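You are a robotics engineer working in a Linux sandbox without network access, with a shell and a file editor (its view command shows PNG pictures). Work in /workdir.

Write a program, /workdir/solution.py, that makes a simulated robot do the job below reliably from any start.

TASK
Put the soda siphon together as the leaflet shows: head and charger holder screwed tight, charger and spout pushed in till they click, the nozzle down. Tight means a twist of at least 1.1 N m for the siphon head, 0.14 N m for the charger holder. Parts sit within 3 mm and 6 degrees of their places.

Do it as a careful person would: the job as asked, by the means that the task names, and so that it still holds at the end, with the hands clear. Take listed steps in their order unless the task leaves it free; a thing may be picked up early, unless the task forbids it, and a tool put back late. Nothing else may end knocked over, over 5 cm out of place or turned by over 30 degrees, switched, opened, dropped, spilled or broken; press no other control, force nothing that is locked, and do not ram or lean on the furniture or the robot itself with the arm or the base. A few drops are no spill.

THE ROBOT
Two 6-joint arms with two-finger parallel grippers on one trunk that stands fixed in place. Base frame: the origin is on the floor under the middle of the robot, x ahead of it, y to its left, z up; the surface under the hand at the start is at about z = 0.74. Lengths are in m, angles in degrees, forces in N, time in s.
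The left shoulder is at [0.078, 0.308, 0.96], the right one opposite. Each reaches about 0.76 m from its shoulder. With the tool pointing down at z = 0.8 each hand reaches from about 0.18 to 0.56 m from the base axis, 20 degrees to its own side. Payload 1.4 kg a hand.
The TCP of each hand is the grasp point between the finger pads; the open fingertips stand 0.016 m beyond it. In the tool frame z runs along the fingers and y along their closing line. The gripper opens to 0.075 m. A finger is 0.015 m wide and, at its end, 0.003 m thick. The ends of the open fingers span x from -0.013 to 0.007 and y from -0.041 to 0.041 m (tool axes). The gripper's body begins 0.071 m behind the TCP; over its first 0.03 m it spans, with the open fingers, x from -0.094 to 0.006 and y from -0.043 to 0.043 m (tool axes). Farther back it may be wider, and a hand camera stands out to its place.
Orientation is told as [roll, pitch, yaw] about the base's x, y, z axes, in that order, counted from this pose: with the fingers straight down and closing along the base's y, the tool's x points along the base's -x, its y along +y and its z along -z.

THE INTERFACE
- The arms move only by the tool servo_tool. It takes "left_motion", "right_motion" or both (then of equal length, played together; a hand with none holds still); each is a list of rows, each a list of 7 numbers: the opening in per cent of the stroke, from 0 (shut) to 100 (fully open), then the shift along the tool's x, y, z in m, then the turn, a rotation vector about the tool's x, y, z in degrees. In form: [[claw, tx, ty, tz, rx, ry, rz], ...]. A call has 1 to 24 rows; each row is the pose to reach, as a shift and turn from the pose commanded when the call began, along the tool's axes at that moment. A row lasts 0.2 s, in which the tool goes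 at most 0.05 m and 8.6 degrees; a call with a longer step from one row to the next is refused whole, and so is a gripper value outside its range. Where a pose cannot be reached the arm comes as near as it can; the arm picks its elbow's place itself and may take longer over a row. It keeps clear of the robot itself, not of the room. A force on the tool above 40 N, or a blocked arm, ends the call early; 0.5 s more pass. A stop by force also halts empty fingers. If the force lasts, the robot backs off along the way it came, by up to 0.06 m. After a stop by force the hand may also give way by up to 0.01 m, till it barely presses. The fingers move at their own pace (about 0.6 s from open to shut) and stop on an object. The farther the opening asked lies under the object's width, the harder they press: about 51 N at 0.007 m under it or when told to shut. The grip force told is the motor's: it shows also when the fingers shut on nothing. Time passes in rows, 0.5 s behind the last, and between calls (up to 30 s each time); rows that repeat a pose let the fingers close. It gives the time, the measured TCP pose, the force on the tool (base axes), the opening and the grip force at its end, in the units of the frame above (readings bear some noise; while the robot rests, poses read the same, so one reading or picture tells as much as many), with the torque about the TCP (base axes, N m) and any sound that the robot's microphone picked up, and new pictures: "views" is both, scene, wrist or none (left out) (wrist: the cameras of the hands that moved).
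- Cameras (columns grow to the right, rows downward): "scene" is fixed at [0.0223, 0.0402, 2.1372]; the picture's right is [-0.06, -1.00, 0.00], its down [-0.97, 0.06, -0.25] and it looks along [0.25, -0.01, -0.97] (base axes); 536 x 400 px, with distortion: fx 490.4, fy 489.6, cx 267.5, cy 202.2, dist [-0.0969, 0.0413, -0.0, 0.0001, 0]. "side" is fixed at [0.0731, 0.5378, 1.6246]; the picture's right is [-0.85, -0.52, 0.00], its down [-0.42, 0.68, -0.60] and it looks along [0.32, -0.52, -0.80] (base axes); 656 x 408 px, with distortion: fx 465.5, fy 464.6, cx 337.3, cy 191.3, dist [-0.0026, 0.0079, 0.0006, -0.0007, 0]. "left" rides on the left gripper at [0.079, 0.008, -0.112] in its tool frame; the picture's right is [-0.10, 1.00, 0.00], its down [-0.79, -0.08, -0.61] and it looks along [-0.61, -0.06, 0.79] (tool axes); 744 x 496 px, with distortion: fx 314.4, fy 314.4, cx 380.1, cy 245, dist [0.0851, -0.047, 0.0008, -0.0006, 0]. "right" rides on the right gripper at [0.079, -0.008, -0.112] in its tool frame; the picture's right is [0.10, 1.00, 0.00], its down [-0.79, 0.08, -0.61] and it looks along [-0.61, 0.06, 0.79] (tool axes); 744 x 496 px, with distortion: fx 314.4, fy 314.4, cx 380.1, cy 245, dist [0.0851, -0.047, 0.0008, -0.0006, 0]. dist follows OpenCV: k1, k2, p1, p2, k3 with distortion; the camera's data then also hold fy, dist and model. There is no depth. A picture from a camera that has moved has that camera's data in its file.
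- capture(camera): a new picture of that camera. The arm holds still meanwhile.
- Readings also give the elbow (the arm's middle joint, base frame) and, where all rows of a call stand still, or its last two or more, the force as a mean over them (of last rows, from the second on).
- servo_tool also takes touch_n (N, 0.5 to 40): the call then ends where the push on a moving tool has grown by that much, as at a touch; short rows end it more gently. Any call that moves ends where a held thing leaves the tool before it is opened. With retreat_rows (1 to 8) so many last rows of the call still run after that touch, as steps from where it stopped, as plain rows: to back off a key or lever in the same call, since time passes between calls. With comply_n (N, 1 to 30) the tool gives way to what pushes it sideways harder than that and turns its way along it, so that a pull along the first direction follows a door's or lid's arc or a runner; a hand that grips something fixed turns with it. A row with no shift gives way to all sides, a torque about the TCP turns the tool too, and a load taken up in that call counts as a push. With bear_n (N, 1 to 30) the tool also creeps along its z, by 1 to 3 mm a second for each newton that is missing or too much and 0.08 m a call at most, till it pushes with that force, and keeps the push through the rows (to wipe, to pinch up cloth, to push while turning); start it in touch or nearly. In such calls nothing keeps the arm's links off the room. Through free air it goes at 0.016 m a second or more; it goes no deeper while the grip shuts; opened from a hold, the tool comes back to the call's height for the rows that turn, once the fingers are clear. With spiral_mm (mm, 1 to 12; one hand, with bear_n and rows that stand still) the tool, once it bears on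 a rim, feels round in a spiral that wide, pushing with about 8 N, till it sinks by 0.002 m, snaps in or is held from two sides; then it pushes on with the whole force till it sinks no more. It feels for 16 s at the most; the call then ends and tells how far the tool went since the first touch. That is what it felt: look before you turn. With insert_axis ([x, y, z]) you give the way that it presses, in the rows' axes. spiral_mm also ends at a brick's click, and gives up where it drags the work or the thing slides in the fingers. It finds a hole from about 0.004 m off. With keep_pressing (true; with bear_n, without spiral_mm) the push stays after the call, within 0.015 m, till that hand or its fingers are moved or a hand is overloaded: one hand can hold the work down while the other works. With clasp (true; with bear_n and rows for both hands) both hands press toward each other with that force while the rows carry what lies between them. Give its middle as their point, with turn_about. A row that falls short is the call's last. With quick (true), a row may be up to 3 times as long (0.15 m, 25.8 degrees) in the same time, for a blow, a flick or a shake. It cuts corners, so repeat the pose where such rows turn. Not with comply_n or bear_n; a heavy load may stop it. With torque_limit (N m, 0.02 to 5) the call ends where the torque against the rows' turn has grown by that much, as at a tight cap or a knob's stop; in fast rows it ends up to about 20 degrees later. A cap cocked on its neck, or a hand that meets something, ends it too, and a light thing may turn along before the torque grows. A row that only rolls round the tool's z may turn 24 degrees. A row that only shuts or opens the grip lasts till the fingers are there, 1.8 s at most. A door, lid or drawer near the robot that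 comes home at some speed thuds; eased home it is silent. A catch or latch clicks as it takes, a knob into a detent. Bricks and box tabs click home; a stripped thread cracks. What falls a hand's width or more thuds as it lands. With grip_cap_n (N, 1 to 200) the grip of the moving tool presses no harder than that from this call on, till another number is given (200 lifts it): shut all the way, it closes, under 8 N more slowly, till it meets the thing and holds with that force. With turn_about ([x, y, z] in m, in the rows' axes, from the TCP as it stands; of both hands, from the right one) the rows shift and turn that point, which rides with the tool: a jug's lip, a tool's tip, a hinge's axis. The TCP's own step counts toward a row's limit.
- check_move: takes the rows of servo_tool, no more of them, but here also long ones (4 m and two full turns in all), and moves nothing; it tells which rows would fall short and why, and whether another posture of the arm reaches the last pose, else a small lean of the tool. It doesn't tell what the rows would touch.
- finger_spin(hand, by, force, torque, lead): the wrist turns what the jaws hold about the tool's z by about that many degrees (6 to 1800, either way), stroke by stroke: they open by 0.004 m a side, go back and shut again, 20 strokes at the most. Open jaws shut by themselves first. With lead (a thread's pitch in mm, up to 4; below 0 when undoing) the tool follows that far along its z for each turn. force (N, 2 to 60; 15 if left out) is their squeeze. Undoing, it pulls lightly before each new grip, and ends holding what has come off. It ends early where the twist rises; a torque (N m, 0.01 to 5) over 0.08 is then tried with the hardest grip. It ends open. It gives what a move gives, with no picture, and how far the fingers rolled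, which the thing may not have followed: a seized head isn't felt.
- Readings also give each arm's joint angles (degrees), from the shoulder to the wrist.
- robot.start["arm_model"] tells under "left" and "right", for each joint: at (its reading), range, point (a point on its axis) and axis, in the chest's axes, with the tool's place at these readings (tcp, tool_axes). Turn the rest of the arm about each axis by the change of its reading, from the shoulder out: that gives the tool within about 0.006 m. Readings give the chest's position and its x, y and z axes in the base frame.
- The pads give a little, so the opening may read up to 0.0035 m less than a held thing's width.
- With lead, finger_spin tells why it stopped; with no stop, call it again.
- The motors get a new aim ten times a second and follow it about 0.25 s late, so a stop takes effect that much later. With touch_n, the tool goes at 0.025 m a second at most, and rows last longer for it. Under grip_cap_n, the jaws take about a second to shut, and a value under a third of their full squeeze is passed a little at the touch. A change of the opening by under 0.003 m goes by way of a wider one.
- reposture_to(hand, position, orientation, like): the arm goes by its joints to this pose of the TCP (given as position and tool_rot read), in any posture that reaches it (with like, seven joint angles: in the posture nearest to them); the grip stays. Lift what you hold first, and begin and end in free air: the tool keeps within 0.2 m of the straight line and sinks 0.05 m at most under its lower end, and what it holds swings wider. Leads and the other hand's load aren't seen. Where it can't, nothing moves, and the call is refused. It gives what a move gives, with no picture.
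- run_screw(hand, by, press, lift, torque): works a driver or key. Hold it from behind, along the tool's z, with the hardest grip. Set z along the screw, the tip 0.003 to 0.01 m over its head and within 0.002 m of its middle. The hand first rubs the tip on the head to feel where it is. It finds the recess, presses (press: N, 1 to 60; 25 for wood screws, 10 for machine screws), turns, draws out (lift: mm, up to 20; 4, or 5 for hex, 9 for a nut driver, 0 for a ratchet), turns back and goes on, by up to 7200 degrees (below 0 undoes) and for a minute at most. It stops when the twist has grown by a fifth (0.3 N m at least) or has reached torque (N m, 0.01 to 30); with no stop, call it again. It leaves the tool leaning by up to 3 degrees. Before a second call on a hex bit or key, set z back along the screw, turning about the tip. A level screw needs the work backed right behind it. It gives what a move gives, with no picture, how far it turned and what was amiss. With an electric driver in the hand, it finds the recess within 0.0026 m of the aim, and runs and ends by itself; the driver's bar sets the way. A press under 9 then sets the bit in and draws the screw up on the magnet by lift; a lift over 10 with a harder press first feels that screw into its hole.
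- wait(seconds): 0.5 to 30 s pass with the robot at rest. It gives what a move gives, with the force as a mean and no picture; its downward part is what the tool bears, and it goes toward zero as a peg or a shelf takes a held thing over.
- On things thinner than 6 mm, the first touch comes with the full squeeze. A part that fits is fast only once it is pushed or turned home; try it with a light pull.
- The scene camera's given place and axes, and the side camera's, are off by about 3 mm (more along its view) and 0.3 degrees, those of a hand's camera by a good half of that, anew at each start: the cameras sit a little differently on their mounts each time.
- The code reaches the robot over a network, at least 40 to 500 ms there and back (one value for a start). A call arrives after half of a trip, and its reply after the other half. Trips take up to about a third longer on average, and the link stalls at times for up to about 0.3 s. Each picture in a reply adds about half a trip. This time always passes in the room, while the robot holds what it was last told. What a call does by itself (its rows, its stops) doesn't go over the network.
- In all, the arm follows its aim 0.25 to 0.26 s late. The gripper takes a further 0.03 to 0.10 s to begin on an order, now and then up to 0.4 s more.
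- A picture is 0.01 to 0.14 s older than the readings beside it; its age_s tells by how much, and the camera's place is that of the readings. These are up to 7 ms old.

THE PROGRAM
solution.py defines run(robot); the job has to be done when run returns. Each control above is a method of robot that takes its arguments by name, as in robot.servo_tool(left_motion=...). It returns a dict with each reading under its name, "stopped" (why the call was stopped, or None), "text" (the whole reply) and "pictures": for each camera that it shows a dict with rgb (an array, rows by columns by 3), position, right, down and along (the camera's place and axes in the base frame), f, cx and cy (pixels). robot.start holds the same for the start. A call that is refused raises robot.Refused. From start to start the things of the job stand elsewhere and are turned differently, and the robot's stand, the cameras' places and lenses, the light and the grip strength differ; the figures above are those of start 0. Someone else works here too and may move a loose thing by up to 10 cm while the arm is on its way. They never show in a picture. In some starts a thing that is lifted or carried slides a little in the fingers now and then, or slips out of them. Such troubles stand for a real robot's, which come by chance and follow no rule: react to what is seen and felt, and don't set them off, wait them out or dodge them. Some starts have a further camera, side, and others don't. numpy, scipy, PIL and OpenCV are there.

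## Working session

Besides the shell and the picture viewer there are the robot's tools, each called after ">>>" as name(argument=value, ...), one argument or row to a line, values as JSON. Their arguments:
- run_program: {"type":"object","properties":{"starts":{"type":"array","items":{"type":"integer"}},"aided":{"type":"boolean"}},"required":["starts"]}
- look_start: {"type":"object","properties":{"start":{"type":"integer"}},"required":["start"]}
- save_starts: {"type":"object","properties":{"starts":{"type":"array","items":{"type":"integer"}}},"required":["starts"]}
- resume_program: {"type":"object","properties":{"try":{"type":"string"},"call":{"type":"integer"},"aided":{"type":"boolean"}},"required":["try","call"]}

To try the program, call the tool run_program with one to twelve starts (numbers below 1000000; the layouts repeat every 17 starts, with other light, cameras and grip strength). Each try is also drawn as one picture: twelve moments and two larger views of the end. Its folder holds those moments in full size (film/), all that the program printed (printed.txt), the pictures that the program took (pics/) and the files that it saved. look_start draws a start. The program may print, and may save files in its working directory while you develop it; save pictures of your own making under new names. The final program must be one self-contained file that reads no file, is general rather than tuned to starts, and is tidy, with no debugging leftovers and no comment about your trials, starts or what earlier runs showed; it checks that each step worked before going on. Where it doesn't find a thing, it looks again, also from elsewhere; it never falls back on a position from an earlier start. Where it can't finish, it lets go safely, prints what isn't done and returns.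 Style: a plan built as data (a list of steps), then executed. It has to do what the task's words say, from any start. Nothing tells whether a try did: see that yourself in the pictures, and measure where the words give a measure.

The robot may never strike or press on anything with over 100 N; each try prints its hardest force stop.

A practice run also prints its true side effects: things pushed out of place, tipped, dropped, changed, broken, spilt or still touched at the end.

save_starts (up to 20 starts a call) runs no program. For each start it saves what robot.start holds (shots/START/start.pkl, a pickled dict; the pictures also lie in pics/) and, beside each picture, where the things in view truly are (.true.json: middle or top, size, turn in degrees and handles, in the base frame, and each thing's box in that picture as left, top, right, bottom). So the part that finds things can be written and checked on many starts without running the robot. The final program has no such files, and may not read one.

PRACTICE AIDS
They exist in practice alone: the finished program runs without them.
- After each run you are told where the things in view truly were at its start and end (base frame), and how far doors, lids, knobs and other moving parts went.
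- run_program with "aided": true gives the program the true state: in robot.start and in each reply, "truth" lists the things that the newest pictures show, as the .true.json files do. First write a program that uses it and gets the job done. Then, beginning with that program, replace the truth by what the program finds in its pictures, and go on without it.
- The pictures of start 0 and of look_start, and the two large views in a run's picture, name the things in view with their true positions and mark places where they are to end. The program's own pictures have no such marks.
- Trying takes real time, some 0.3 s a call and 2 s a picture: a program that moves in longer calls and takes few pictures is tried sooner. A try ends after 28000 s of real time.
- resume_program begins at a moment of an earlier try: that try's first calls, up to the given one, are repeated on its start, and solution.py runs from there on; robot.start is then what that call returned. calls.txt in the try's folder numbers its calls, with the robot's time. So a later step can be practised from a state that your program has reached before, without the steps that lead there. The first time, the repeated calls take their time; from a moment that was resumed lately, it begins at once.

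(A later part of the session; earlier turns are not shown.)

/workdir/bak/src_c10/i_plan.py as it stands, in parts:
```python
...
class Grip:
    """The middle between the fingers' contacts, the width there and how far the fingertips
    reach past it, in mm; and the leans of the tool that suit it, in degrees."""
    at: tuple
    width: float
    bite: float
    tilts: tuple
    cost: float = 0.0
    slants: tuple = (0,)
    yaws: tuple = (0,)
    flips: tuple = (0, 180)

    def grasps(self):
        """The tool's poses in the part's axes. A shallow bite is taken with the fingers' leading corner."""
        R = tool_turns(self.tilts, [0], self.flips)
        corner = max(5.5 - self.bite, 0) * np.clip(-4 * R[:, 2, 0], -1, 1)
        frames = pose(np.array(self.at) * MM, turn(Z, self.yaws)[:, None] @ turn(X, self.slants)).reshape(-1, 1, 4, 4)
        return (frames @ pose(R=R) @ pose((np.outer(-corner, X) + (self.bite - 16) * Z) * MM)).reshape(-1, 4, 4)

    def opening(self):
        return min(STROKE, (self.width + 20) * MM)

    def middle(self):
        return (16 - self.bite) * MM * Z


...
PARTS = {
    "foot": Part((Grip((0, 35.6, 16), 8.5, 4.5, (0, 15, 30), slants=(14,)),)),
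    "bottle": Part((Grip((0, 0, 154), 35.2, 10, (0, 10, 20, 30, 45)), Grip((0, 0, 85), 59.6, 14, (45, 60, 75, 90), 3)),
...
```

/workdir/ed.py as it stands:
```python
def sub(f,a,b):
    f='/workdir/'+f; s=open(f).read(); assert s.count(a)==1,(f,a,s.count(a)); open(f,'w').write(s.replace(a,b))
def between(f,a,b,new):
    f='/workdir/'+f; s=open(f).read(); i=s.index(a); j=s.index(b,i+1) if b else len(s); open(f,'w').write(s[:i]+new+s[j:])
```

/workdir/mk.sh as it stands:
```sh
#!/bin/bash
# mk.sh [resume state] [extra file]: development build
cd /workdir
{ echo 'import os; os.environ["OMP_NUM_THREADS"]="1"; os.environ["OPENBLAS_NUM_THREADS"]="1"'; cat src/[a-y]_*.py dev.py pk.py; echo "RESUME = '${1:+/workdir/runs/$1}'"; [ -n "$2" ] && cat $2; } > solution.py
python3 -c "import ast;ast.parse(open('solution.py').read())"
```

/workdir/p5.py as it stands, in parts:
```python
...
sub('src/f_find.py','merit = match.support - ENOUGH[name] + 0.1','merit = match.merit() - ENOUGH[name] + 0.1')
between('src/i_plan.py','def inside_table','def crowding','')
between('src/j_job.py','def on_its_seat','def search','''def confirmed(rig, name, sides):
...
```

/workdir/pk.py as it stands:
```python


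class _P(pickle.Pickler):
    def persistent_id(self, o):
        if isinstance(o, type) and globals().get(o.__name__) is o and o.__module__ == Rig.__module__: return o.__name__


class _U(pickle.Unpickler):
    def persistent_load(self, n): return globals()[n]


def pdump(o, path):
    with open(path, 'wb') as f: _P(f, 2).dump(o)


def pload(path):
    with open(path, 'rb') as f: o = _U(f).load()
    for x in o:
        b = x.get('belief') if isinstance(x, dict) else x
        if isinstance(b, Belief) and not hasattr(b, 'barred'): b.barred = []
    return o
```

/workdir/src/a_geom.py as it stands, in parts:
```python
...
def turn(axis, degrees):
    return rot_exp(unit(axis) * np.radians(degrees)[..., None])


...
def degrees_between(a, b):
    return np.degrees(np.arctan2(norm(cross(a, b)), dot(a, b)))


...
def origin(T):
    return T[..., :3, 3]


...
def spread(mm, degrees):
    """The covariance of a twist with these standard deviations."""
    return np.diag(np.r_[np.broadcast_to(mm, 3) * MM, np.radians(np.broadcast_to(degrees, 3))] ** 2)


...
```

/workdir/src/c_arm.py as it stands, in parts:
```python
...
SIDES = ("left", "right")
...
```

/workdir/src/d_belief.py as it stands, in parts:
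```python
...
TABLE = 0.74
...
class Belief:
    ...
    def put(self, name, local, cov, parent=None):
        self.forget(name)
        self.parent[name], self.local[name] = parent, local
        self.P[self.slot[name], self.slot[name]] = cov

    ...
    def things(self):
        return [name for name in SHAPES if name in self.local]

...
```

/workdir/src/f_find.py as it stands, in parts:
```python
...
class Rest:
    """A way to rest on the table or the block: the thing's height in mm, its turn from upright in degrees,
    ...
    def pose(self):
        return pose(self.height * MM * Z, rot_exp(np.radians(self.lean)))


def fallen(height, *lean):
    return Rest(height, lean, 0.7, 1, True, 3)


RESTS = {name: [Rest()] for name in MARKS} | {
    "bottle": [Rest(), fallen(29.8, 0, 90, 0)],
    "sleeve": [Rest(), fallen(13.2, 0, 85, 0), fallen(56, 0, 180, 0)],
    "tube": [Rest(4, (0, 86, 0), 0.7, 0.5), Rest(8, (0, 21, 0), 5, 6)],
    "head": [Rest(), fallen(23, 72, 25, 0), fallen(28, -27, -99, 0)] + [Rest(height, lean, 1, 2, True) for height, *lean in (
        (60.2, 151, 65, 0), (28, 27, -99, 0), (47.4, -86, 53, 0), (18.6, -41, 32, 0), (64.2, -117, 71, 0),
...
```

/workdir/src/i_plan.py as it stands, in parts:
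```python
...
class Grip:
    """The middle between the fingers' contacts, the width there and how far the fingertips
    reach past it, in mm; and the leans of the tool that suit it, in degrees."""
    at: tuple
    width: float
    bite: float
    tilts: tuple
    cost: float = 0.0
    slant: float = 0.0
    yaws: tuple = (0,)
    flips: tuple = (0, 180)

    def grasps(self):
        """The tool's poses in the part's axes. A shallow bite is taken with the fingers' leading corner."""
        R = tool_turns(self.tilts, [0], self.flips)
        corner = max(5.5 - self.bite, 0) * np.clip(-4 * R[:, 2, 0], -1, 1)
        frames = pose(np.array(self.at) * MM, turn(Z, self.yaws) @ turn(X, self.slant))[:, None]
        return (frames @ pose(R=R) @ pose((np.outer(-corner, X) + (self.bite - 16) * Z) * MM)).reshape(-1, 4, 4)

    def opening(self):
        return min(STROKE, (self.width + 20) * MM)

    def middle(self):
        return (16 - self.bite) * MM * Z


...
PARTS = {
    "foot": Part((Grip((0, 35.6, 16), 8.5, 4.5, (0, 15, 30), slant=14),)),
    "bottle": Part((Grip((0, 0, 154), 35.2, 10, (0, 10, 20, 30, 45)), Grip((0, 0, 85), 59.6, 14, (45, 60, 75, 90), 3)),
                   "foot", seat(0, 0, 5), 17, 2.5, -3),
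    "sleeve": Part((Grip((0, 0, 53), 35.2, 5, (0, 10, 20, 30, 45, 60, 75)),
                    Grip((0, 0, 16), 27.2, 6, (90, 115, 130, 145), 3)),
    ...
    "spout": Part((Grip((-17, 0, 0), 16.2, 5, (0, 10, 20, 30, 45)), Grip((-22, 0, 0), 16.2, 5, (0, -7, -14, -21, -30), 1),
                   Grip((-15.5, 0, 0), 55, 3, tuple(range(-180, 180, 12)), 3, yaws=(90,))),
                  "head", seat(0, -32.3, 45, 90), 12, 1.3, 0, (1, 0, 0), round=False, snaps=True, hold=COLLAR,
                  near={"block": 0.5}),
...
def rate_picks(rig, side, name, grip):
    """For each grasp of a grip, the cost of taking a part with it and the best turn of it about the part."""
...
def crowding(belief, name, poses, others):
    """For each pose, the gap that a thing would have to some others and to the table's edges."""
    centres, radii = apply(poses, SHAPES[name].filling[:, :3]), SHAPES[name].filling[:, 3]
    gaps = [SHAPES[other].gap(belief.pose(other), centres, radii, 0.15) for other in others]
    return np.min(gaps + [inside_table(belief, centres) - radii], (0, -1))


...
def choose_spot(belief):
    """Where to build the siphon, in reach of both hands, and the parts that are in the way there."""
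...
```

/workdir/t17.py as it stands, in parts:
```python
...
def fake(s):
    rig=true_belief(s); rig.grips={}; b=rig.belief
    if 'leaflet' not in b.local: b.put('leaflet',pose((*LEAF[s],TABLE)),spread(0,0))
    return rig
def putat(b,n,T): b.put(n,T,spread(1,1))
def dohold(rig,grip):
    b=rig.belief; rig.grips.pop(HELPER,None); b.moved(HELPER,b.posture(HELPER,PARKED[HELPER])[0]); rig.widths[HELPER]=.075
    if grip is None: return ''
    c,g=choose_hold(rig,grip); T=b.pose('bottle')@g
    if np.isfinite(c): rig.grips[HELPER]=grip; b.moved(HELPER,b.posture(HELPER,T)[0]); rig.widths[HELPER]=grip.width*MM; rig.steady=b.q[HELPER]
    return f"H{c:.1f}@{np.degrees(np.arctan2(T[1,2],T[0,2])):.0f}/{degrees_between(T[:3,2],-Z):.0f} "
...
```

```bash
cd /workdir; grep -n "RESTS" -A28 src/f_find.py | sed -n 1,75p; grep -n "def tool_turns" -A10 src/*.py; cat src/g_space.py | sed -n 1,100p
```

```text
45:RESTS = {name: [Rest()] for name in MARKS} | {
46-    "bottle": [Rest(), fallen(29.8, 0, 90, 0)],
47-    "sleeve": [Rest(), fallen(13.2, 0, 85, 0), fallen(56, 0, 180, 0)],
48-    "tube": [Rest(4, (0, 86, 0), 0.7, 0.5), Rest(8, (0, 21, 0), 5, 6)],
49-    "head": [Rest(), fallen(23, 72, 25, 0), fallen(28, -27, -99, 0)] + [Rest(height, lean, 1, 2, True) for height, *lean in (
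50-        (60.2, 151, 65, 0), (28, 27, -99, 0), (47.4, -86, 53, 0), (18.6, -41, 32, 0), (64.2, -117, 71, 0),
51-        (13, 9, 33, 0), (13, -9, 33, 0), (16.6, 32, 32, 0), (47.5, 34, -129, 0))],
52-    "holder": [Rest(), fallen(15.1, 0, 90, 0)],
53-    "charger": [Rest(cost=8), fallen(8.9, 0, 90, 0)],
54-    "gasket": [Rest(), Rest(16, (0, 90, 0), 1, 2, True)],
55-    "spout": [fallen(8.1, 78, 0, 0), fallen(8.1, -78, 0, 0)] + [Rest(height, (roll, 0, 0), 1, 3, True) for height, roll in (
56-        (7, 120), (7, -120), (7, 180), (47, 0), (48, 78), (48, -78), (47, 180))],
57-}
58-
59-
60-def patches_of(view, camera, scene, colour, height, size, count):
61-    """Places at this height over the table where the picture shows an unexplained patch of a colour."""
62-    cell = 3 * MM
63-    grid = np.stack(np.meshgrid(*(np.arange(*span, cell) for span in BENCH), [height]), -1)[:, :, 0]
64-    seen = apply(inverse(camera), grid)
65-    uv = view.lens.pixels(seen)
66-    level = sample(view.colour(colour), uv) * view.lens.inside(uv)
67-    lit = level > 0.1
68-    depth, surface, _ = cast(scene, unit(seen[lit]))
69-    level[lit] *= (depth > norm(seen[lit]) - 15 * MM) & (np.array(PALETTE)[surface] != colour)
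70-    scale = size * MM / cell
71-    level = cv2.morphologyEx(level, cv2.MORPH_CLOSE, np.ones((2 * int(min(scale, 5)) + 1,) * 2))
72-    blob = cv2.GaussianBlur(level, (0, 0), 0.6 * scale) - 0.9 * cv2.GaussianBlur(level, (0, 0), 1.8 * scale)
73-    peaks = (blob >= cv2.dilate(blob, np.ones((2 * int(scale) + 1,) * 2))) & (blob > 0.1)
--
160:        for rest in (rest for rest in RESTS[name] if self.mishaps or not rest.fallen):
161-            colour, mark, size, turns = (FALLEN_MARKS if rest.fallen and name in FALLEN_MARKS else MARKS)[name]
162-            yaws = range(0, 360, 15) if rest.fallen and rest.lean[1] < 180 else turns
163-            poses = pose(TABLE * Z, turn(Z, yaws)) @ rest.pose()
164-            marks = apply(poses, np.array(mark) * MM)
165-            cov = spread((60, 60, rest.mm), (rest.degrees, rest.degrees, np.ptp(yaws) / len(yaws)))
166-            slack = (0.5 + rest.fallen) * size + 3
167-            for place in patches_of(view, camera, scene, colour, marks[0, 2], size, 3):
168-                yield (int(4 + slack * MM * view.lens.f[0] / norm(place - origin(camera))),
169-                       [(T, cov, None) for T in shifted(poses, place - marks)])
170-
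171-    def candidates(self, view, name):
172-        """Fits at the likely places of a thing, best first. Which way round a fallen thing lies shows best in its colour."""
173-        belief, found = self.belief.copy(), []
174-        belief.forget(name)
175-        for reach, ways in list(self.guesses(view, name, belief)):
176-            trials = []
177-            for way in ways:
178-                belief.put(name, *way)
179-                match = self.match(view, name, belief)
180-                match.start = way
181-                if match.draw() and match.outline.share > 0.45:
182-                    match.scan(reach, bends=len(ways) == 1)
183-                    trials.append(match)
184-            trials = sorted(trials, key=lambda m: -m.support)[:3]
185-            for match, (pixels, bends) in itertools.product(trials, [(5, True), (reach, False)][:1 + self.mishaps]):
186-                if match.draw():
187-                    match.scan(pixels, bends)
188-                match.polish()
src/g_space.py:99:def tool_turns(tilts, azimuths, rolls=(0,)):
src/g_space.py-100-    """Turns of the tool: leaning from straight down toward an azimuth, then rolled about the fingers."""
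src/g_space.py-101-    tilt, azimuth, roll = (a.ravel() for a in np.meshgrid(tilts, azimuths, rolls, indexing="ij"))
src/g_space.py-102-    return turn(Z, azimuth) @ turn(Y, -tilt) @ DOWN @ turn(Z, roll)
src/g_space.py-103-
src/g_space.py-104-
src/g_space.py-105-def route(room, start, goal):
src/g_space.py-106-    """Postures that lead clear from one posture to another, or None."""
src/g_space.py-107-    belief, side = room.belief, room.side
src/g_space.py-108-    ends = belief.arm_at(side, np.array([start, goal]))[0]
src/g_space.py-109-


# ---------------------------------------------------------------- keeping clear

# Balls (x, y, z, radius) in mm that fill a finger, with y counted from its inner face, and the rest of the hand.
FINGER_BALLS = np.array([
    (-4, 1.3, 14.5, 1.6), (4, 1.3, 14.5, 1.6), (-8.5, 2, 8, 2.2), (3, 2.4, 8, 2.5), (-13.5, 2.5, 0, 2.7), (-5, 3, 0, 3),
    (2, 3.3, 0, 3.3), (-19, 3, -9, 3.2), (-9, 3.8, -9, 4), (1, 4.4, -9, 4.5), (-26, 4, -20, 4.5), (-13, 5, -20, 5.3),
    (-1, 6.5, -20, 6.5), (-36, 5, -33, 5.3), (-20, 7, -33, 7.2), (-3, 9, -33, 9), (-55, 7, -51, 7.5), (-38, 8, -48, 8.5),
    (-22, 10, -48, 10), (-5, 13, -48, 12), (-84, 13, -65, 14), (-62, 13, -63, 13), (-36, 13, -61, 12), (-6, 14, -61, 12)])
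BODY_BALLS = np.array([(x, y, -67, 8) for x in (-6, -30) for y in (-24, -8, 8, 24)]
                      + [(x, y, -89, 20) for x in (-16, -44, -74) for y in (-25, 0, 25)]
                      + [(-44, 0, -118, 33), (-44, 0, -150, 35), (15, 0, -125, 13), (48, 0, -125, 13)])
LINK_RADII = np.array([40, 46, 44, 46] + [44] * 5 + [58] + [46] * 4) * MM
# The robot keeps the other arm this much farther away from an elbow.
ELBOW_ROOM = np.array([0] * 5 + [15, 35, 40, 45, 45, 15, 0, 0, 0]) * MM
PLATE = Shape(Hull(box((-150, 162), (-440, 440), (798, 857)), "hand"))
MAST = Shape(rod((-50, 0, 850), (-50, 0, 1500), 42, "hand"))
SURROUNDINGS = Shape(*(Hull(box((-500, 300), (side * near, side * 1200), (-100, top)), "none")
                       for side in (-1, 1) for near, top in ((465, 60), (550, 130))),
                     *(Hull(box((-20, 300), (side * 480, side * 1200), (0, 270)), "none") for side in (-1, 1)),
                     Hull(box((190, 400), (-1200, 1200), (-100, 1000)), "none"))


def hand_balls(side, width):
    finger = FINGER_BALLS + [0, width / 2 / MM, 0, 0]
    return np.vstack([finger, finger * [1, -1, 1, 1], BODY_BALLS, (87, 8 * OUTWARD[side], -122, 23)]) * MM


def robot_balls(belief, side, q, width, load=None):
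    """Centres and radii of balls that fill an arm in these postures: the hand, its load, then the links."""
    T, joints = belief.arm_at(side, q)
    balls = hand_balls(side, width)
    if load is not None:
        shape, local = load
        balls = np.vstack([balls, np.c_[apply(local, shape.filling[:, :3]), shape.filling[:, 3]]])
    wrist = apply(T, WRIST)
    motor = wrist + unit(joints[..., 4, :] - wrist) * 50 * MM
    line = lambda a, b, n: [joints[..., a, :] + s * (joints[..., b, :] - joints[..., a, :]) for s in np.arange(n) / n]
    links = np.stack([wrist, motor, (motor + joints[..., 3, :]) / 2] + line(3, 2, 6) + line(2, 1, 5), -2)
    return np.concatenate([apply(T, balls[:, :3]), links], -2), np.r_[balls[:, 3], LINK_RADII]


def with_elbow_room(radii):
    return radii + np.pad(ELBOW_ROOM, (len(radii) - len(ELBOW_ROOM), 0))


class Room:
    """The clearances of one arm, with a given opening and load, from everything else."""
    FAR = 0.05

    def __init__(self, belief, widths, side, width=None, without=()):
        self.belief, self.side, self.width = belief, side, widths[side] if width is None else width
        carried = {s: belief.load(s) for s in SIDES}
        loads = {s: (SHAPES[n], belief.local[n]) if n and n not in without else None for s, n in carried.items()}
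        self.load = loads[side]
        self.shapes = {n: (SHAPES[n], belief.pose(n)) for n in belief.things()
                       if n not in without and n not in carried.values()}
        self.shapes.update(plate=(PLATE, np.eye(4)), mast=(MAST, np.eye(4)))
        if "leaflet" in belief.local:
            self.shapes["surroundings"] = SURROUNDINGS, pose(origin(belief.pose("leaflet")))
        other = OTHER[side]
        self.other = robot_balls(belief, other, belief.q[other], widths[other], loads[other])
        self.barred = np.reshape([q[side] for barred, q in belief.barred
                                  if barred == side and effort(q[other], belief.q[other]) < 10], (-1, 6))
        self.names = list(self.shapes) + ["table", "arm", "shoulder", "barred"]

    def gaps(self, q):
        """For each posture, the gap to each of self.names; at most FAR."""
        centres, radii = robot_balls(self.belief, self.side, q, self.width, self.load)
        gaps = [shape.gap(T, centres, radii, self.FAR).min(1) for shape, T in self.shapes.values()]
        gaps.append((centres[..., 2] - radii).min(1) - TABLE)
        theirs, sizes, wide = self.other[0], with_elbow_room(self.other[1]), with_elbow_room(radii)
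        reach = (wide + self.FAR)[:, None]
        near = ((centres > (theirs.T - sizes).min(1) - reach) & (centres < (theirs.T + sizes).max(1) + reach)).all(-1)
        apart = np.full(near.shape, np.inf)
        apart[near] = (cdist(centres[near], theirs) - sizes).min(1)
        gaps.append((apart - wide).min(1))
        hand, upper = slice(1 - len(LINK_RADII)), centres[:, -3::2]
        own = np.concatenate([upper, np.tile(self.belief.chains[self.side].points[:2], (len(q), 1, 1))], 1)
        gaps.append((norm(centres[:, None, hand] - own[:, :, None]) - radii[hand]).min((1, 2)) - 47 * MM)
        gaps.append(((effort(q[:, None], self.barred) - 4) * 3 * MM).min(1, initial=self.FAR))
        return np.minimum(np.transpose(gaps), self.FAR)

    def needs(self, usual, **special):
        """Gaps to keep, in mm: the usual one, or a special one from things named."""
        return np.array([special.get(name, usual + {"arm": 8, "mast": 8}.get(name, 0)) for name in self.names]) * MM


def joint_line(a, b, degrees=2.0):
    count = int(np.degrees(norm((b - a) * [1, 1, 1, 0.6, 0.6, 0.4])) / degrees) + 1
    return a + np.arange(1, count + 1)[:, None] / count * (b - a)


def effort(a, b):
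    return np.degrees(norm((b - a) * [1, 1, 1, 0.6, 0.6, 0.4]))


def tool_turns(tilts, azimuths, rolls=(0,)):
    """Turns of the tool: leaning from straight down toward an azimuth, then rolled about the fingers."""
```

```bash
cd /workdir; cat > t55.py <<'E'
from t17 import *
rng=np.random.default_rng(1)
n='spout'; s=5
for rest in RESTS[n][2:5]:
  for pos in [(.33,-.25),(.4,.15)]:
    rig=fake(s); b=rig.belief; rig.spot,away=choose_spot(b); putat(b,'foot',pose(rig.spot))
    for m in list(PARTS)[1:list(PARTS).index(n)]: b.put(m,PARTS[m].seat,spread(1,1),PARTS[m].base)
    while True:
        T=pose((rng.uniform(.22,.5),rng.uniform(-.36,.25),TABLE),turn(Z,rng.uniform(0,360)))@rest.pose()
        if crowding(b,n,T,set(b.things())-{n})>.04: break
    putat(b,n,T); dohold(rig,None)
    print(rest.lean,origin(T))
    for side in SIDES:
        for g in PARTS[n].grips:
            c=rate_picks(rig,side,n,g)[0]
            ok=np.flatnonzero(np.isfinite(c))
            tl=T@g.grasps()
            print(' ',side,g.at,[(int(i),round(c[i]),round(degrees_between(tl[i][:3,2],-Z))) for i in ok])
E
python3 t55.py
```

```text
(120, 0, 0) [0.363 0.22  0.747]
  left (-17, 0, 0) []
  left (-22, 0, 0) []
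  left (-15.5, 0, 0) [(3, 6, 48), (5, 4, 36), (7, 4, 24), (9, 3, 12), (11, 3, 0), (13, 3, 12), (15, 4, 24)]
  right (-17, 0, 0) []
  right (-22, 0, 0) []
  right (-15.5, 0, 0) []
(120, 0, 0) [ 0.452 -0.11   0.747]
  left (-17, 0, 0) []
  left (-22, 0, 0) []
  left (-15.5, 0, 0) [(14, 9, 24)]
  right (-17, 0, 0) []
  right (-22, 0, 0) []
  right (-15.5, 0, 0) [(3, 5, 48), (4, 8, 36), (5, 4, 36), (6, 4, 24), (7, 4, 24), (8, 3, 12), (9, 3, 12), (10, 3, 0), (11, 3, 0), (12, 3, 12), (13, 5, 12), (14, 4, 24), (16, 8, 36)]
(-120, 0, 0) [0.312 0.121 0.747]
  left (-17, 0, 0) []
  left (-22, 0, 0) []
  left (-15.5, 0, 0) [(48, 10, 12), (49, 3, 12), (51, 3, 0), (53, 3, 12), (55, 4, 24), (57, 5, 36)]
  right (-17, 0, 0) []
  right (-22, 0, 0) []
  right (-15.5, 0, 0) [(47, 10, 24), (49, 3, 12), (51, 4, 0)]
(-120, 0, 0) [0.437 0.014 0.747]
  left (-17, 0, 0) []
  left (-22, 0, 0) []
  left (-15.5, 0, 0) [(44, 5, 36), (45, 5, 36), (46, 4, 24), (47, 4, 24)]
  right (-17, 0, 0) []
  right (-22, 0, 0) []
  right (-15.5, 0, 0) []
(180, 0, 0) [0.261 0.14  0.747]
  left (-17, 0, 0) []
  left (-22, 0, 0) []
  left (-15.5, 0, 0) [(0, 7, 0), (54, 6, 36), (56, 4, 24), (58, 3, 12)]
  right (-17, 0, 0) []
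  right (-22, 0, 0) []
  right (-15.5, 0, 0) [(55, 5, 36), (57, 4, 24), (58, 3, 12), (59, 5, 12)]
(180, 0, 0) [ 0.44  -0.243  0.747]
  left (-17, 0, 0) []
  left (-22, 0, 0) []
  left (-15.5, 0, 0) []
  right (-17, 0, 0) []
  right (-22, 0, 0) []
  right (-15.5, 0, 0) [(0, 3, 0), (2, 3, 12), (4, 4, 24), (6, 5, 36), (58, 3, 12)]
```

```bash
cd /workdir; sed -n 1,44p src/f_find.py; cat ed.py
```

```text
# ---------------------------------------------------------------- finding the things

BENCH = ((0.13, 0.64), (-0.58, 0.48))
IN_BLOCK = pose(R=turn(Z, [0, 180])) @ pose(np.array([50.2, 18, 47]) * MM, turn(Z, 90))
# name: its colour, the middle of that colour in the thing (mm), half its width (mm), turns to try (degrees)
MARKS = {
    "bottle": ("red", (0, 0, 70), 30, [0]),
    "gasket": ("orange", (0, 0, 4), 14, [0]),
    "foot": ("black", (0, 0, 10), 40, [0]),
    "block": ("wood", (0, 0, 28), 45, range(0, 180, 20)),
    "tube": ("blue", (0, 0, 148), 11, range(0, 360, 15)),
    "sleeve": ("white top", (0, 0, 56), 17, [0]),
    "holder": ("black", (0, 0, 40), 16, [0]),
    "charger": ("gold", (0, 0, 38), 10, [0]),
    "head": ("gold", (52, 0, 50), 9, range(0, 360, 20)),
    "spout": ("black", (-18, 0, 0), 10, range(0, 360, 20)),
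}
FALLEN_MARKS = {"sleeve": ("white top", (0, 0, 28), 17, [0]), "head": ("black", (0, 0, 11), 16, [0])}
ENOUGH = {"bottle": 0.4, "gasket": 0.4, "foot": 0.35, "block": 0.35, "tube": 0.3, "sleeve": 0.35, "holder": 0.4,
          "charger": 0.35, "head": 0.3, "spout": 0.3, "left": 0.3, "right": 0.3}
MOVED = (spread((12, 12, 0.1), (0.1, 0.1, 12)), spread((2, 2, 5), (5, 5, 15)), spread((5, 1, 5), (4, 10, 4)))


@dataclasses.dataclass(frozen=True)
class Rest:
    """A way to rest on the table or the block: the thing's height in mm, its turn from upright in degrees,
    by how many mm and degrees these may be off, and the cost of putting it down so."""
    height: float = 0.0
    lean: tuple = (0, 0, 0)
    mm: float = 0.1
    degrees: float = 0.1
    fallen: bool = False
    cost: float = 0.0

    def pose(self):
        return pose(self.height * MM * Z, rot_exp(np.radians(self.lean)))


def fallen(height, *lean):
    return Rest(height, lean, 0.7, 1, True, 3)


def sub(f,a,b):
    f='/workdir/'+f; s=open(f).read(); assert s.count(a)==1,(f,a,s.count(a)); open(f,'w').write(s.replace(a,b))
def between(f,a,b,new):
    f='/workdir/'+f; s=open(f).read(); i=s.index(a); j=s.index(b,i+1) if b else len(s); open(f,'w').write(s[:i]+new+s[j:])
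```

```bash
cd /workdir; cat > e.py <<'E'
from ed import *
between('src/f_find.py','    "spout": [fallen(8.1, 78','}\n\n\ndef patches_of','''    "spout": [fallen(8.1, 78, 0, 0), fallen(8.1, -78, 0, 0)] + [Rest(7, (roll, 0, 0), 0.8, 2, True, 6) for roll in (120, -120)]
    + [Rest(height, (roll, 0, 0), 1, 3, True) for height, roll in ((7, 180), (47, 0), (48, 78), (48, -78), (47, 180))],
''')
E
PYTHONPATH=. python3 e.py; ./mk.sh; timeout 560 python3 t40.py 3 spout
```

```text
spout (78, 0, 0) r3^0.2>r6^1.0>ok1/8s l3^0.2>r6^1.0>ok1/7s l3^0.2>r6^1.0>ok1/6s l3^0.2>l6^1.0>ok1/8s r7^1.0>r0^1.0>ok1/7s l3^0.2>r7^1.0>ok1/8s r6^1.0>ok1/4s
spout (-78, 0, 0) r12^0.2>r6^1.0>ok1/6s l3^0.2>r6^1.0>ok1/7s l5^0.2>r6^1.0>ok1/7s r4^0.2>r6^1.0>ok1/7s l3^0.2>r6^1.0>ok1/8s l6^1.0>r0^1.0>ok1/8s r4^0.2>r6^1.0>ok1/7s
spout (120, 0, 0) l4^0.2>r6^1.0>ok1/6s r4^0.2>r6^1.0>ok1/8s r5^0.2>r6^1.0>ok1/7s l4^-0.5>l4^0.2>r7^1.0>ok1/12s r5^0.2>r7^1.0>ok1/7s NOPLACE@36,-11/2s l4^0.2>l6^1.0>ok1/7s
spout (-120, 0, 0) NOPLACE@26,-19/2s l4^0.2>r6^1.0>ok1/6s l4^0.2>r6^1.0>ok1/7s l4^0.2>r6^1.0>ok1/7s NOPLACE@23,-0/2s NOPLACE@24,-11/2s l4^-0.5>l4^0.2>r6^1.0>ok1/12s
spout (180, 0, 0) r6^-0.5>r5^0.2>r6^1.0>ok1/13s NOPLACE@43,-6/2s NOPLACE@26,-9/2s l6^-0.5>l4^0.2>r7^1.0>ok1/15s l5^-0.5>l4^0.2>l6^1.0>ok1/15s l5^-0.5>l4^0.2>l6^1.0>ok1/14s l9^-0.5>l5^0.2>r7^1.0>ok1/12s
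```

```bash
cd /workdir; grep -n "slant" src/*.py dev.py; cat > e.py <<'E'
from ed import *
sub('src/i_plan.py','    slant: float = 0.0\n','    slants: tuple = (0,)\n')
sub('src/i_plan.py','turn(X, self.slant))','turn(X, self.slants))')
sub('src/i_plan.py','slant=14','slants=(14,)')
sub('src/i_plan.py','''3, yaws=(90,))),
''','''3, yaws=(90,)),
                   Grip((-14, 0, 0), 16.2, 5, (-40, -20, 0, 20, 40), 5, slants=(120, 180, 240))),
''')
E
PYTHONPATH=. python3 e.py; ./mk.sh; timeout 560 python3 t40.py 3 spout
```

```text
src/i_plan.py:14:    slant: float = 0.0
src/i_plan.py:22:        frames = pose(np.array(self.at) * MM, turn(Z, self.yaws) @ turn(X, self.slant))[:, None]
src/i_plan.py:81:    "foot": Part((Grip((0, 35.6, 16), 8.5, 4.5, (0, 15, 30), slant=14),)),
spout (78, 0, 0) r3^0.2>r6^1.0>ok1/7s l3^0.2>r6^1.0>ok1/7s l3^0.2>r6^1.0>ok1/6s l3^0.2>l6^1.0>ok1/8s r7^1.0>r0^1.0>ok1/7s l3^0.2>r7^1.0>ok1/8s r6^1.0>ok1/4s
spout (-78, 0, 0) r12^0.2>r6^1.0>ok1/6s l3^0.2>r6^1.0>ok1/7s l5^0.2>r6^1.0>ok1/7s r4^0.2>r6^1.0>ok1/8s l3^0.2>r6^1.0>ok1/8s l6^1.0>r0^1.0>ok1/9s r4^0.2>r6^1.0>ok1/7s
spout (120, 0, 0) l4^0.2>r6^1.0>ok1/7s r4^0.2>r6^1.0>ok1/8s r5^0.2>r6^1.0>ok1/7s l4^-0.5>l4^0.2>r7^1.0>ok1/14s r5^0.2>r7^1.0>ok1/7s NOPLACE@36,-11/2s l4^0.2>l6^1.0>ok1/7s
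spout (-120, 0, 0) r5^-0.5>l4^0.2>r6^1.0>ok1/14s l4^0.2>r6^1.0>ok1/8s l4^0.2>r6^1.0>ok1/7s l4^0.2>r6^1.0>ok1/8s r7^-0.5>l5^0.2>r6^1.0>ok1/14s NOPLACE@24,-11/2s l4^-0.5>l4^0.2>r6^1.0>ok1/13s
spout (180, 0, 0) r6^-0.5>r5^0.2>r6^1.0>ok1/13s NOPLACE@43,-6/10s NOPLACE@26,-9/2s l6^-0.5>l4^0.2>r7^1.0>ok1/15s l5^-0.5>l4^0.2>l6^1.0>ok1/16s l5^-0.5>l4^0.2>l6^1.0>ok1/15s l9^-0.5>l5^0.2>r7^1.0>ok1/14s
```

```bash
cd /workdir; sed -i 's/^DROP_SHARE, DROP_SEED.*/DROP_SHARE, DROP_SEED = dict(spout=0.85, charger=0.3, holder=0.3, head=0.3, gasket=0.4, bottle=0.15, sleeve=0.15, tube=0.2), 2/' drop.py; ./mk.sh "" drop.py; cp -r src bak/src_c11
```

```text
(no output)
```

>>> run_program(
  starts=[68,69,70,71,72,73,74,79],
  aided=true,
)

```text
start 68: the program ran to its end; ended at 1438 s after 711 calls; force stops 0; side effects: none; picture: runs/036_start68/film.png
truly, at the start (base frame, m): siphon foot middle [0.489, -0.088, 0.751], turned 30.0 degrees; siphon bottle middle [0.423, 0.121, 0.822], turned 33.0 degrees; neck sleeve middle [0.487, 0.026, 0.768], turned -180.0 degrees; riser tube middle [0.552, 0.033, 0.75], turned -172.0 degrees; head gasket middle [0.537, 0.142, 0.743], turned 130.0 degrees; siphon head middle [0.352, -0.027, 0.774], turned 160.0 degrees; siphon spout middle [0.319, -0.327, 0.778], turned -104.0 degrees; soda charger middle [0.485, -0.351, 0.772], turned 150.0 degrees; charger holder middle [0.517, -0.209, 0.777], turned -31.0 degrees; ice block middle [0.31, 0.47, 0.757], turned -96.0 degrees; ice block middle [0.31, 0.53, 0.757], turned -82.0 degrees; ice dish middle [0.31, 0.5, 0.744], turned -90.0 degrees; gold strainer lid middle [0.415, 0.43, 0.764], turned -90.0 degrees; gold shaker tin middle [0.415, 0.535, 0.795], turned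 -90.0 degrees; drying block middle [0.329, -0.278, 0.76], turned -104.0 degrees; gold shaker cap middle [0.51, 0.43, 0.751], turned -90.0 degrees
truly, at the end (base frame, m): siphon foot middle [0.323, -0.113, 0.751], turned 100.0 degrees; siphon bottle middle [0.322, -0.113, 0.827], turned -62.0 degrees; neck sleeve middle [0.323, -0.113, 0.888], turned 29.0 degrees; riser tube middle [0.323, -0.113, 0.851], turned 148.0 degrees; head gasket middle [0.322, -0.113, 0.924], turned -159.0 degrees; siphon head middle [0.346, -0.117, 0.932], turned -43.0 degrees; siphon spout middle [0.289, -0.15, 0.933], turned -43.0 degrees; soda charger middle [0.361, -0.148, 0.977], turned 101.0 degrees; charger holder middle [0.361, -0.149, 0.977], turned -79.0 degrees; drying block middle [0.331, -0.279, 0.76], turned -103.0 degrees; ice block middle [0.31, 0.47, 0.757], turned -96.0 degrees; gold strainer lid middle [0.415, 0.43, 0.764], turned -90.0 degrees; ice dish middle [0.31, 0.5, 0.744], turned -90.0 degrees; ice block middle [0.31, 0.53, 0.757], turned -82.0 degrees; garnish tin middle [0.295, -0.59, 0.752], turned -90.0 degrees; gold shaker tin middle [0.415, 0.535, 0.795], turned -90.0 degrees
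#54 the bottle has slipped out of the fingers
#98 the sleeve has slipped out of the fingers
#117 the fingers did not close on the sleeve
#219 the gasket has slipped out of the fingers
#229 the gasket is not where it was
#279 the head cannot be put down as it is held
#498 the spout has slipped out of the fingers

start 69: the program ran to its end; ended at 1412 s after 686 calls; force stops 0; side effects: none; picture: runs/036_start69/film.png
truly, at the start (base frame, m): siphon foot middle [0.402, 0.065, 0.751], turned -123.0 degrees; siphon bottle middle [0.341, 0.203, 0.822], turned 44.0 degrees; neck sleeve middle [0.324, -0.047, 0.768], turned 25.0 degrees; riser tube middle [0.366, -0.161, 0.827], turned 62.0 degrees; head gasket middle [0.364, 0.323, 0.743], turned 93.0 degrees; siphon head middle [0.469, -0.163, 0.774], turned 173.0 degrees; siphon spout middle [0.353, -0.231, 0.778], turned -92.0 degrees; soda charger middle [0.375, -0.046, 0.772], turned -41.0 degrees; charger holder middle [0.489, -0.279, 0.777], turned -12.0 degrees; syrup flask middle [0.315, -0.576, 0.751], turned -93.0 degrees; garnish tin middle [0.245, -0.49, 0.752], turned -90.0 degrees; gin flask middle [0.175, -0.574, 0.751], turned -86.0 degrees; blue pizza box inner wall middle [0.245, -0.684, 0.741], turned to 0.0 degrees (shut 90.0, open 0.0); blue pizza box wall top middle [0.245, -0.712, 0.741], turned to -0.0 degrees (shut 90.0, open 0.0); blue pizza box left front ear middle [0.362, -0.741, 0.741], turned to -0.0 degrees (shut 90.0, open 0.0); blue pizza box front wall middle [0.245, -0.741, 0.741], turned to -0.0 degrees (shut 90.0, open 0.0)
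truly, at the end (base frame, m): siphon foot middle [0.275, -0.045, 0.751], turned -80.0 degrees; siphon bottle middle [0.274, -0.045, 0.827], turned -84.0 degrees; neck sleeve middle [0.274, -0.044, 0.888], turned 169.0 degrees; riser tube middle [0.274, -0.044, 0.851], turned -134.0 degrees; head gasket middle [0.274, -0.044, 0.924], turned -166.0 degrees; siphon head middle [0.298, -0.044, 0.932], turned -31.0 degrees; siphon spout middle [0.249, -0.087, 0.933], turned -31.0 degrees; soda charger middle [0.319, -0.072, 0.977], turned -78.0 degrees; charger holder middle [0.319, -0.072, 0.977], turned -24.0 degrees; garnish tin middle [0.245, -0.49, 0.752], turned -90.0 degrees; drying block middle [0.354, -0.18, 0.76], turned -91.0 degrees; gold strainer lid middle [0.365, 0.53, 0.764], turned -90.0 degrees; syrup flask middle [0.315, -0.576, 0.751], turned -93.0 degrees; gin flask middle [0.175, -0.574, 0.751], turned -86.0 degrees; ice dish middle [0.26, 0.6, 0.744], turned -90.0 degrees; gold shaker cap middle [0.46, 0.53, 0.751], turned -90.0 degrees
truly, parts that move: blue pizza box inner wall turns from 90 (shut) to 0 (open) degrees: 0 at the start, 0 to 0 on the way, 0 at the end; blue pizza box wall top turns from 90 (shut) to 0 (open) degrees: -0 at the start, -0 to -0 on the way, -0 at the end; blue pizza box left front ear turns from 90 (shut) to 0 (open) degrees: -0 at the start, -0 to -0 on the way, -0 at the end; blue pizza box front wall turns from 90 (shut) to 0 (open) degrees: -0 at the start, -0 to -0 on the way, -0 at the end
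#413 the spout has slipped out of the fingers

start 70: the program ran to its end; ended at 776 s after 240 calls; force stops 0; side effects: none; picture: runs/036_start70/film.png
truly, at the start (base frame, m): siphon foot middle [0.394, 0.05, 0.751], turned 170.0 degrees; siphon bottle middle [0.31, -0.058, 0.822], turned -79.0 degrees; neck sleeve middle [0.278, -0.142, 0.768], turned 81.0 degrees; riser tube middle [0.257, -0.264, 0.75], turned -25.0 degrees; head gasket middle [0.334, 0.186, 0.743], turned 144.0 degrees; siphon head middle [0.577, -0.432, 0.774], turned -59.0 degrees; siphon spout middle [0.447, -0.257, 0.778], turned -60.0 degrees; soda charger middle [0.433, -0.103, 0.772], turned -167.0 degrees; charger holder middle [0.365, -0.344, 0.777], turned -28.0 degrees; drying block middle [0.42, -0.215, 0.76], turned -60.0 degrees; gold strainer lid middle [0.365, 0.38, 0.764], turned -90.0 degrees; leaflet middle [0.639, -0.12, 0.873], turned -91.0 degrees; gold shaker cap middle [0.46, 0.38, 0.751], turned -90.0 degrees; ice block middle [0.26, 0.42, 0.757], turned -96.0 degrees; ice dish middle [0.26, 0.45, 0.744], turned -90.0 degrees; gold shaker tin middle [0.365, 0.485, 0.795], turned -90.0 degrees
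truly, at the end (base frame, m): siphon foot middle [0.323, -0.044, 0.751], turned 143.0 degrees; siphon bottle middle [0.323, -0.044, 0.827], turned 170.0 degrees; neck sleeve middle [0.323, -0.043, 0.888], turned -82.0 degrees; riser tube middle [0.323, -0.043, 0.851], turned -148.0 degrees; head gasket middle [0.322, -0.044, 0.924], turned 32.0 degrees; siphon head middle [0.618, -0.528, 0.777], turned 140.0 degrees; siphon spout middle [0.447, -0.257, 0.778], turned -60.0 degrees; soda charger middle [0.433, -0.103, 0.772], turned -167.0 degrees; charger holder middle [0.365, -0.344, 0.777], turned -28.0 degrees; ice block middle [0.26, 0.42, 0.757], turned -96.0 degrees; gold strainer lid middle [0.365, 0.38, 0.764], turned -90.0 degrees; gold shaker tin middle [0.365, 0.485, 0.795], turned -90.0 degrees; ice block middle [0.26, 0.48, 0.757], turned -82.0 degrees; ice dish middle [0.26, 0.45, 0.744], turned -90.0 degrees; drying block middle [0.42, -0.215, 0.76], turned -60.0 degrees; gold shaker cap middle [0.46, 0.38, 0.751], turned -90.0 degrees
#41 the foot is not where it was
#214 the head has slipped out of the fingers
#238 no hand can put the head in another place
#238 no hand can put the head in another place
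#238 no hand can put the head in another place
#238 no hand can put the head in another place
#240 no hand can put the head in another place
#240 no hand can put the head in another place
#240 no hand can put the head in another place
#240 no hand can put the head in another place
#240 no hand can put the head in another place
FAILED 6 fit ['head']

start 71: the program ran to its end; ended at 1216 s after 548 calls; force stops 0; side effects: none; picture: runs/036_start71/film.png
truly, at the start (base frame, m): siphon foot middle [0.407, -0.029, 0.751], turned 4.0 degrees; siphon bottle middle [0.268, 0.033, 0.822], turned 55.0 degrees; neck sleeve middle [0.371, 0.107, 0.768], turned 118.0 degrees; riser tube middle [0.223, -0.098, 0.75], turned -41.0 degrees; head gasket middle [0.342, 0.198, 0.743], turned 116.0 degrees; siphon head middle [0.353, -0.268, 0.774], turned -84.0 degrees; siphon spout middle [0.238, -0.321, 0.778], turned -83.0 degrees; soda charger middle [0.441, -0.341, 0.772], turned 72.0 degrees; charger holder middle [0.441, -0.143, 0.777], turned -25.0 degrees; drying block middle [0.23, -0.272, 0.76], turned -83.0 degrees; leaflet middle [0.594, -0.07, 0.873], turned -90.0 degrees; gold strainer lid middle [0.315, 0.43, 0.764], turned -90.0 degrees
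truly, at the end (base frame, m): siphon foot middle [0.344, -0.103, 0.751], turned -104.0 degrees; siphon bottle middle [0.344, -0.104, 0.827], turned 120.0 degrees; neck sleeve middle [0.344, -0.104, 0.888], turned 134.0 degrees; riser tube middle [0.344, -0.104, 0.851], turned -104.0 degrees; head gasket middle [0.344, -0.105, 0.924], turned -136.0 degrees; siphon head middle [0.368, -0.104, 0.932], turned -32.0 degrees; siphon spout middle [0.469, -0.178, 0.746], turned -48.0 degrees; soda charger middle [0.441, -0.341, 0.772], turned 72.0 degrees; charger holder middle [0.441, -0.143, 0.777], turned -25.0 degrees; leaflet middle [0.596, -0.071, 0.873], turned -91.0 degrees; drying block middle [0.234, -0.274, 0.76], turned -84.0 degrees; garnish tin middle [0.195, -0.59, 0.752], turned -90.0 degrees; syrup flask middle [0.265, -0.676, 0.751], turned -93.0 degrees; gin flask middle [0.125, -0.674, 0.751], turned -86.0 degrees
#47 the bottle has slipped out of the fingers
#139 the tube has slipped out of the fingers
#213 the gasket has slipped out of the fingers
#434 the spout has slipped out of the fingers
#458 no hand can put the spout in another place
#468 no hand can put the spout in another place
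#478 no hand can put the spout in another place
#491 no hand can put the spout in another place
#505 no hand can put the spout in another place
#515 no hand can put the spout in another place
#527 no hand can put the spout in another place
#538 no hand can put the spout in another place
#548 no hand can put the spout in another place
FAILED 9 fit ['spout']

start 72: the program ran to its end; ended at 1491 s after 765 calls; force stops 0; side effects: siphon head is still touched; picture: runs/036_start72/film.png
truly, at the start (base frame, m): siphon foot middle [0.364, -0.025, 0.751], turned -167.0 degrees; siphon bottle middle [0.482, 0.119, 0.822], turned 11.0 degrees; neck sleeve middle [0.265, -0.057, 0.768], turned 164.0 degrees; riser tube middle [0.513, -0.473, 0.75], turned -177.0 degrees; head gasket middle [0.276, 0.126, 0.743], turned -23.0 degrees; siphon head middle [0.46, -0.204, 0.774], turned -73.0 degrees; siphon spout middle [0.351, -0.302, 0.778], turned -90.0 degrees; soda charger middle [0.347, -0.11, 0.772], turned 10.0 degrees; charger holder middle [0.232, -0.269, 0.777], turned -88.0 degrees; drying block middle [0.349, -0.252, 0.76], turned -90.0 degrees; garnish tin middle [0.245, -0.64, 0.752], turned -90.0 degrees; leaflet middle [0.644, -0.12, 0.873], turned -90.0 degrees; syrup flask middle [0.315, -0.726, 0.751], turned -93.0 degrees; gold strainer lid middle [0.365, 0.38, 0.764], turned -90.0 degrees
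truly, at the end (base frame, m): siphon foot middle [0.264, -0.05, 0.751], turned 149.0 degrees; siphon bottle middle [0.263, -0.051, 0.828], turned -72.0 degrees; neck sleeve middle [0.263, -0.052, 0.888], turned -109.0 degrees; riser tube middle [0.264, -0.051, 0.852], turned 51.0 degrees; head gasket middle [0.263, -0.052, 0.925], turned -63.0 degrees; siphon head middle [0.286, -0.054, 0.933], turned -41.0 degrees; siphon spout middle [0.23, -0.088, 0.933], turned -41.0 degrees; soda charger middle [0.387, -0.071, 0.749], turned 26.0 degrees; charger holder middle [0.232, -0.269, 0.777], turned -88.0 degrees; drying block middle [0.353, -0.257, 0.76], turned -88.0 degrees; leaflet middle [0.644, -0.12, 0.873], turned -90.0 degrees
#411 the spout has slipped out of the fingers
#540 the charger is not where it was
#567 the charger is not where it was
#592 the charger is not where it was
#617 the charger is not where it was
#641 the charger is not where it was
#666 the charger is not where it was
#691 the charger is not where it was
#716 the charger is not where it was
#740 the charger is not where it was
#765 the charger is not where it was
FAILED 10 fit ['charger']

start 73: the program ran to its end; ended at 1856 s after 935 calls; force stops 0; side effects: siphon head is still touched; siphon spout is still touched; picture: runs/036_start73/film.png
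truly, at the start (base frame, m): siphon foot middle [0.409, 0.031, 0.751], turned -72.0 degrees; siphon bottle middle [0.534, 0.123, 0.822], turned 100.0 degrees; neck sleeve middle [0.36, -0.153, 0.768], turned -111.0 degrees; riser tube middle [0.274, -0.19, 0.75], turned -162.0 degrees; head gasket middle [0.29, 0.146, 0.743], turned -115.0 degrees; siphon head middle [0.277, -0.017, 0.774], turned 13.0 degrees; siphon spout middle [0.342, -0.32, 0.778], turned -90.0 degrees; soda charger middle [0.306, -0.136, 0.772], turned 157.0 degrees; charger holder middle [0.258, -0.379, 0.777], turned 77.0 degrees; drying block middle [0.34, -0.27, 0.76], turned -90.0 degrees; leaflet middle [0.638, -0.19, 0.873], turned -93.0 degrees; garnish tin middle [0.245, -0.59, 0.752], turned -90.0 degrees; syrup flask middle [0.315, -0.676, 0.751], turned -93.0 degrees
truly, at the end (base frame, m): siphon foot middle [0.386, -0.064, 0.751], turned -11.0 degrees; siphon bottle middle [0.387, -0.063, 0.828], turned -117.0 degrees; neck sleeve middle [0.389, -0.063, 0.888], turned 153.0 degrees; riser tube middle [0.388, -0.063, 0.852], turned 124.0 degrees; head gasket middle [0.389, -0.062, 0.925], turned -100.0 degrees; siphon head middle [0.413, -0.06, 0.932], turned -28.0 degrees; siphon spout middle [0.351, -0.126, 0.934], turned -28.0 degrees; soda charger middle [0.306, -0.136, 0.772], turned 157.0 degrees; charger holder middle [0.258, -0.379, 0.777], turned 77.0 degrees; drying block middle [0.35, -0.271, 0.76], turned -89.0 degrees; leaflet middle [0.638, -0.19, 0.873], turned -93.0 degrees
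#50 the bottle has slipped out of the fingers
#174 the gasket has slipped out of the fingers
#256 the hand does not get to the bottle
#427 the spout has slipped out of the fingers
#504 no hand can take the spout to its place
#582 no hand can take the spout to its place
#654 no hand can take the spout to its place
#724 no hand can take the spout to its place
#792 no hand can take the spout to its place
#836 the spout misses its place
#873 the spout misses its place
#894 the spout misses its place
#935 the spout misses its place
FAILED 9 fit ['spout']

start 74: the program ran to its end; ended at 1525 s after 781 calls; force stops 0; side effects: none; picture: runs/036_start74/film.png
truly, at the start (base frame, m): siphon foot middle [0.455, 0.031, 0.751], turned 145.0 degrees; siphon bottle middle [0.417, 0.171, 0.822], turned 57.0 degrees; neck sleeve middle [0.276, 0.137, 0.768], turned -176.0 degrees; riser tube middle [0.282, -0.057, 0.75], turned 32.0 degrees; head gasket middle [0.476, 0.332, 0.743], turned -158.0 degrees; siphon head middle [0.345, -0.35, 0.774], turned -166.0 degrees; siphon spout middle [0.432, -0.193, 0.778], turned -80.0 degrees; soda charger middle [0.494, -0.269, 0.772], turned 72.0 degrees; charger holder middle [0.504, -0.117, 0.777], turned 13.0 degrees; drying block middle [0.421, -0.145, 0.76], turned -80.0 degrees; leaflet middle [0.64, 0.007, 0.873], turned -89.0 degrees; gold strainer lid middle [0.365, 0.48, 0.764], turned -90.0 degrees; ice block middle [0.26, 0.52, 0.757], turned -96.0 degrees; gold shaker cap middle [0.46, 0.48, 0.751], turned -90.0 degrees
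truly, at the end (base frame, m): siphon foot middle [0.325, -0.026, 0.751], turned -156.0 degrees; siphon bottle middle [0.324, -0.027, 0.827], turned -125.0 degrees; neck sleeve middle [0.325, -0.027, 0.888], turned 25.0 degrees; riser tube middle [0.325, -0.027, 0.851], turned -125.0 degrees; siphon head middle [0.348, -0.023, 0.932], turned -23.0 degrees; siphon spout middle [0.305, -0.072, 0.933], turned -23.0 degrees; soda charger middle [0.372, -0.047, 0.977], turned 29.0 degrees; charger holder middle [0.372, -0.047, 0.977], turned -9.0 degrees; garnish tin middle [0.245, -0.54, 0.752], turned -90.0 degrees; ice block middle [0.26, 0.52, 0.757], turned -96.0 degrees; gold strainer lid middle [0.365, 0.48, 0.764], turned -90.0 degrees; ice dish middle [0.26, 0.55, 0.744], turned -90.0 degrees; ice block middle [0.26, 0.58, 0.757], turned -82.0 degrees; gold shaker tin middle [0.365, 0.585, 0.795], turned -90.0 degrees; drying block middle [0.424, -0.145, 0.76], turned -79.0 degrees; gold shaker cap middle [0.46, 0.48, 0.751], turned -90.0 degrees
#140 the gasket has slipped out of the fingers
#369 the spout has slipped out of the fingers
#541 the charger does not click
#576 the holder has slipped out of the fingers

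start 79: the program ran to its end; ended at 1346 s after 647 calls; force stops 0; side effects: none; picture: runs/036_start79/film.png
truly, at the start (base frame, m): siphon foot middle [0.22, -0.098, 0.751], turned 108.0 degrees; siphon bottle middle [0.213, 0.127, 0.822], turned 163.0 degrees; neck sleeve middle [0.325, -0.073, 0.768], turned 138.0 degrees; riser tube middle [0.433, -0.106, 0.75], turned -30.0 degrees; head gasket middle [0.342, 0.176, 0.743], turned -55.0 degrees; siphon head middle [0.418, -0.339, 0.774], turned 25.0 degrees; siphon spout middle [0.224, -0.312, 0.778], turned -110.0 degrees; soda charger middle [0.327, -0.368, 0.772], turned 6.0 degrees; charger holder middle [0.263, -0.464, 0.777], turned -57.0 degrees; gold strainer lid middle [0.315, 0.38, 0.764], turned -90.0 degrees; gold shaker tin middle [0.315, 0.485, 0.795], turned -90.0 degrees; gold shaker cap middle [0.41, 0.38, 0.751], turned -90.0 degrees; ice block middle [0.21, 0.42, 0.757], turned -96.0 degrees; drying block middle [0.24, -0.264, 0.76], turned -110.0 degrees; ice dish middle [0.21, 0.45, 0.744], turned -90.0 degrees; ice block middle [0.21, 0.48, 0.757], turned -82.0 degrees
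truly, at the end (base frame, m): siphon foot middle [0.204, -0.104, 0.751], turned 116.0 degrees; siphon bottle middle [0.205, -0.104, 0.827], turned -90.0 degrees; neck sleeve middle [0.205, -0.104, 0.888], turned -67.0 degrees; riser tube middle [0.205, -0.104, 0.851], turned -10.0 degrees; head gasket middle [0.205, -0.104, 0.924], turned -48.0 degrees; siphon head middle [0.228, -0.107, 0.932], turned -39.0 degrees; siphon spout middle [0.174, -0.142, 0.933], turned -39.0 degrees; soda charger middle [0.245, -0.136, 0.977], turned -35.0 degrees; charger holder middle [0.245, -0.137, 0.977], turned -65.0 degrees; drying block middle [0.244, -0.265, 0.76], turned -108.0 degrees; gold strainer lid middle [0.315, 0.38, 0.764], turned -90.0 degrees; gold shaker tin middle [0.315, 0.485, 0.795], turned -90.0 degrees; ice dish middle [0.21, 0.45, 0.744], turned -90.0 degrees; gold shaker cap middle [0.41, 0.38, 0.751], turned -90.0 degrees; garnish tin middle [0.195, -0.64, 0.752], turned -90.0 degrees; syrup flask middle [0.265, -0.726, 0.751], turned -93.0 degrees
truly, parts that move: blue pizza box inner wall turns from 90 (shut) to 0 (open) degrees: 0 at the start, 0 to 0 on the way, 0 at the end; blue pizza box front wall turns from 90 (shut) to 0 (open) degrees: -0 at the start, -0 to -0 on the way, -0 at the end; blue pizza box left front ear turns from 90 (shut) to 0 (open) degrees: -0 at the start, -0 to -0 on the way, -0 at the end
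#31 the bottle has slipped out of the fingers
#146 the gasket has slipped out of the fingers
#244 the hand does not get to the head
#398 the spout has slipped out of the fingers
#512 the holder does not go in
#537 the holder does not go in
```

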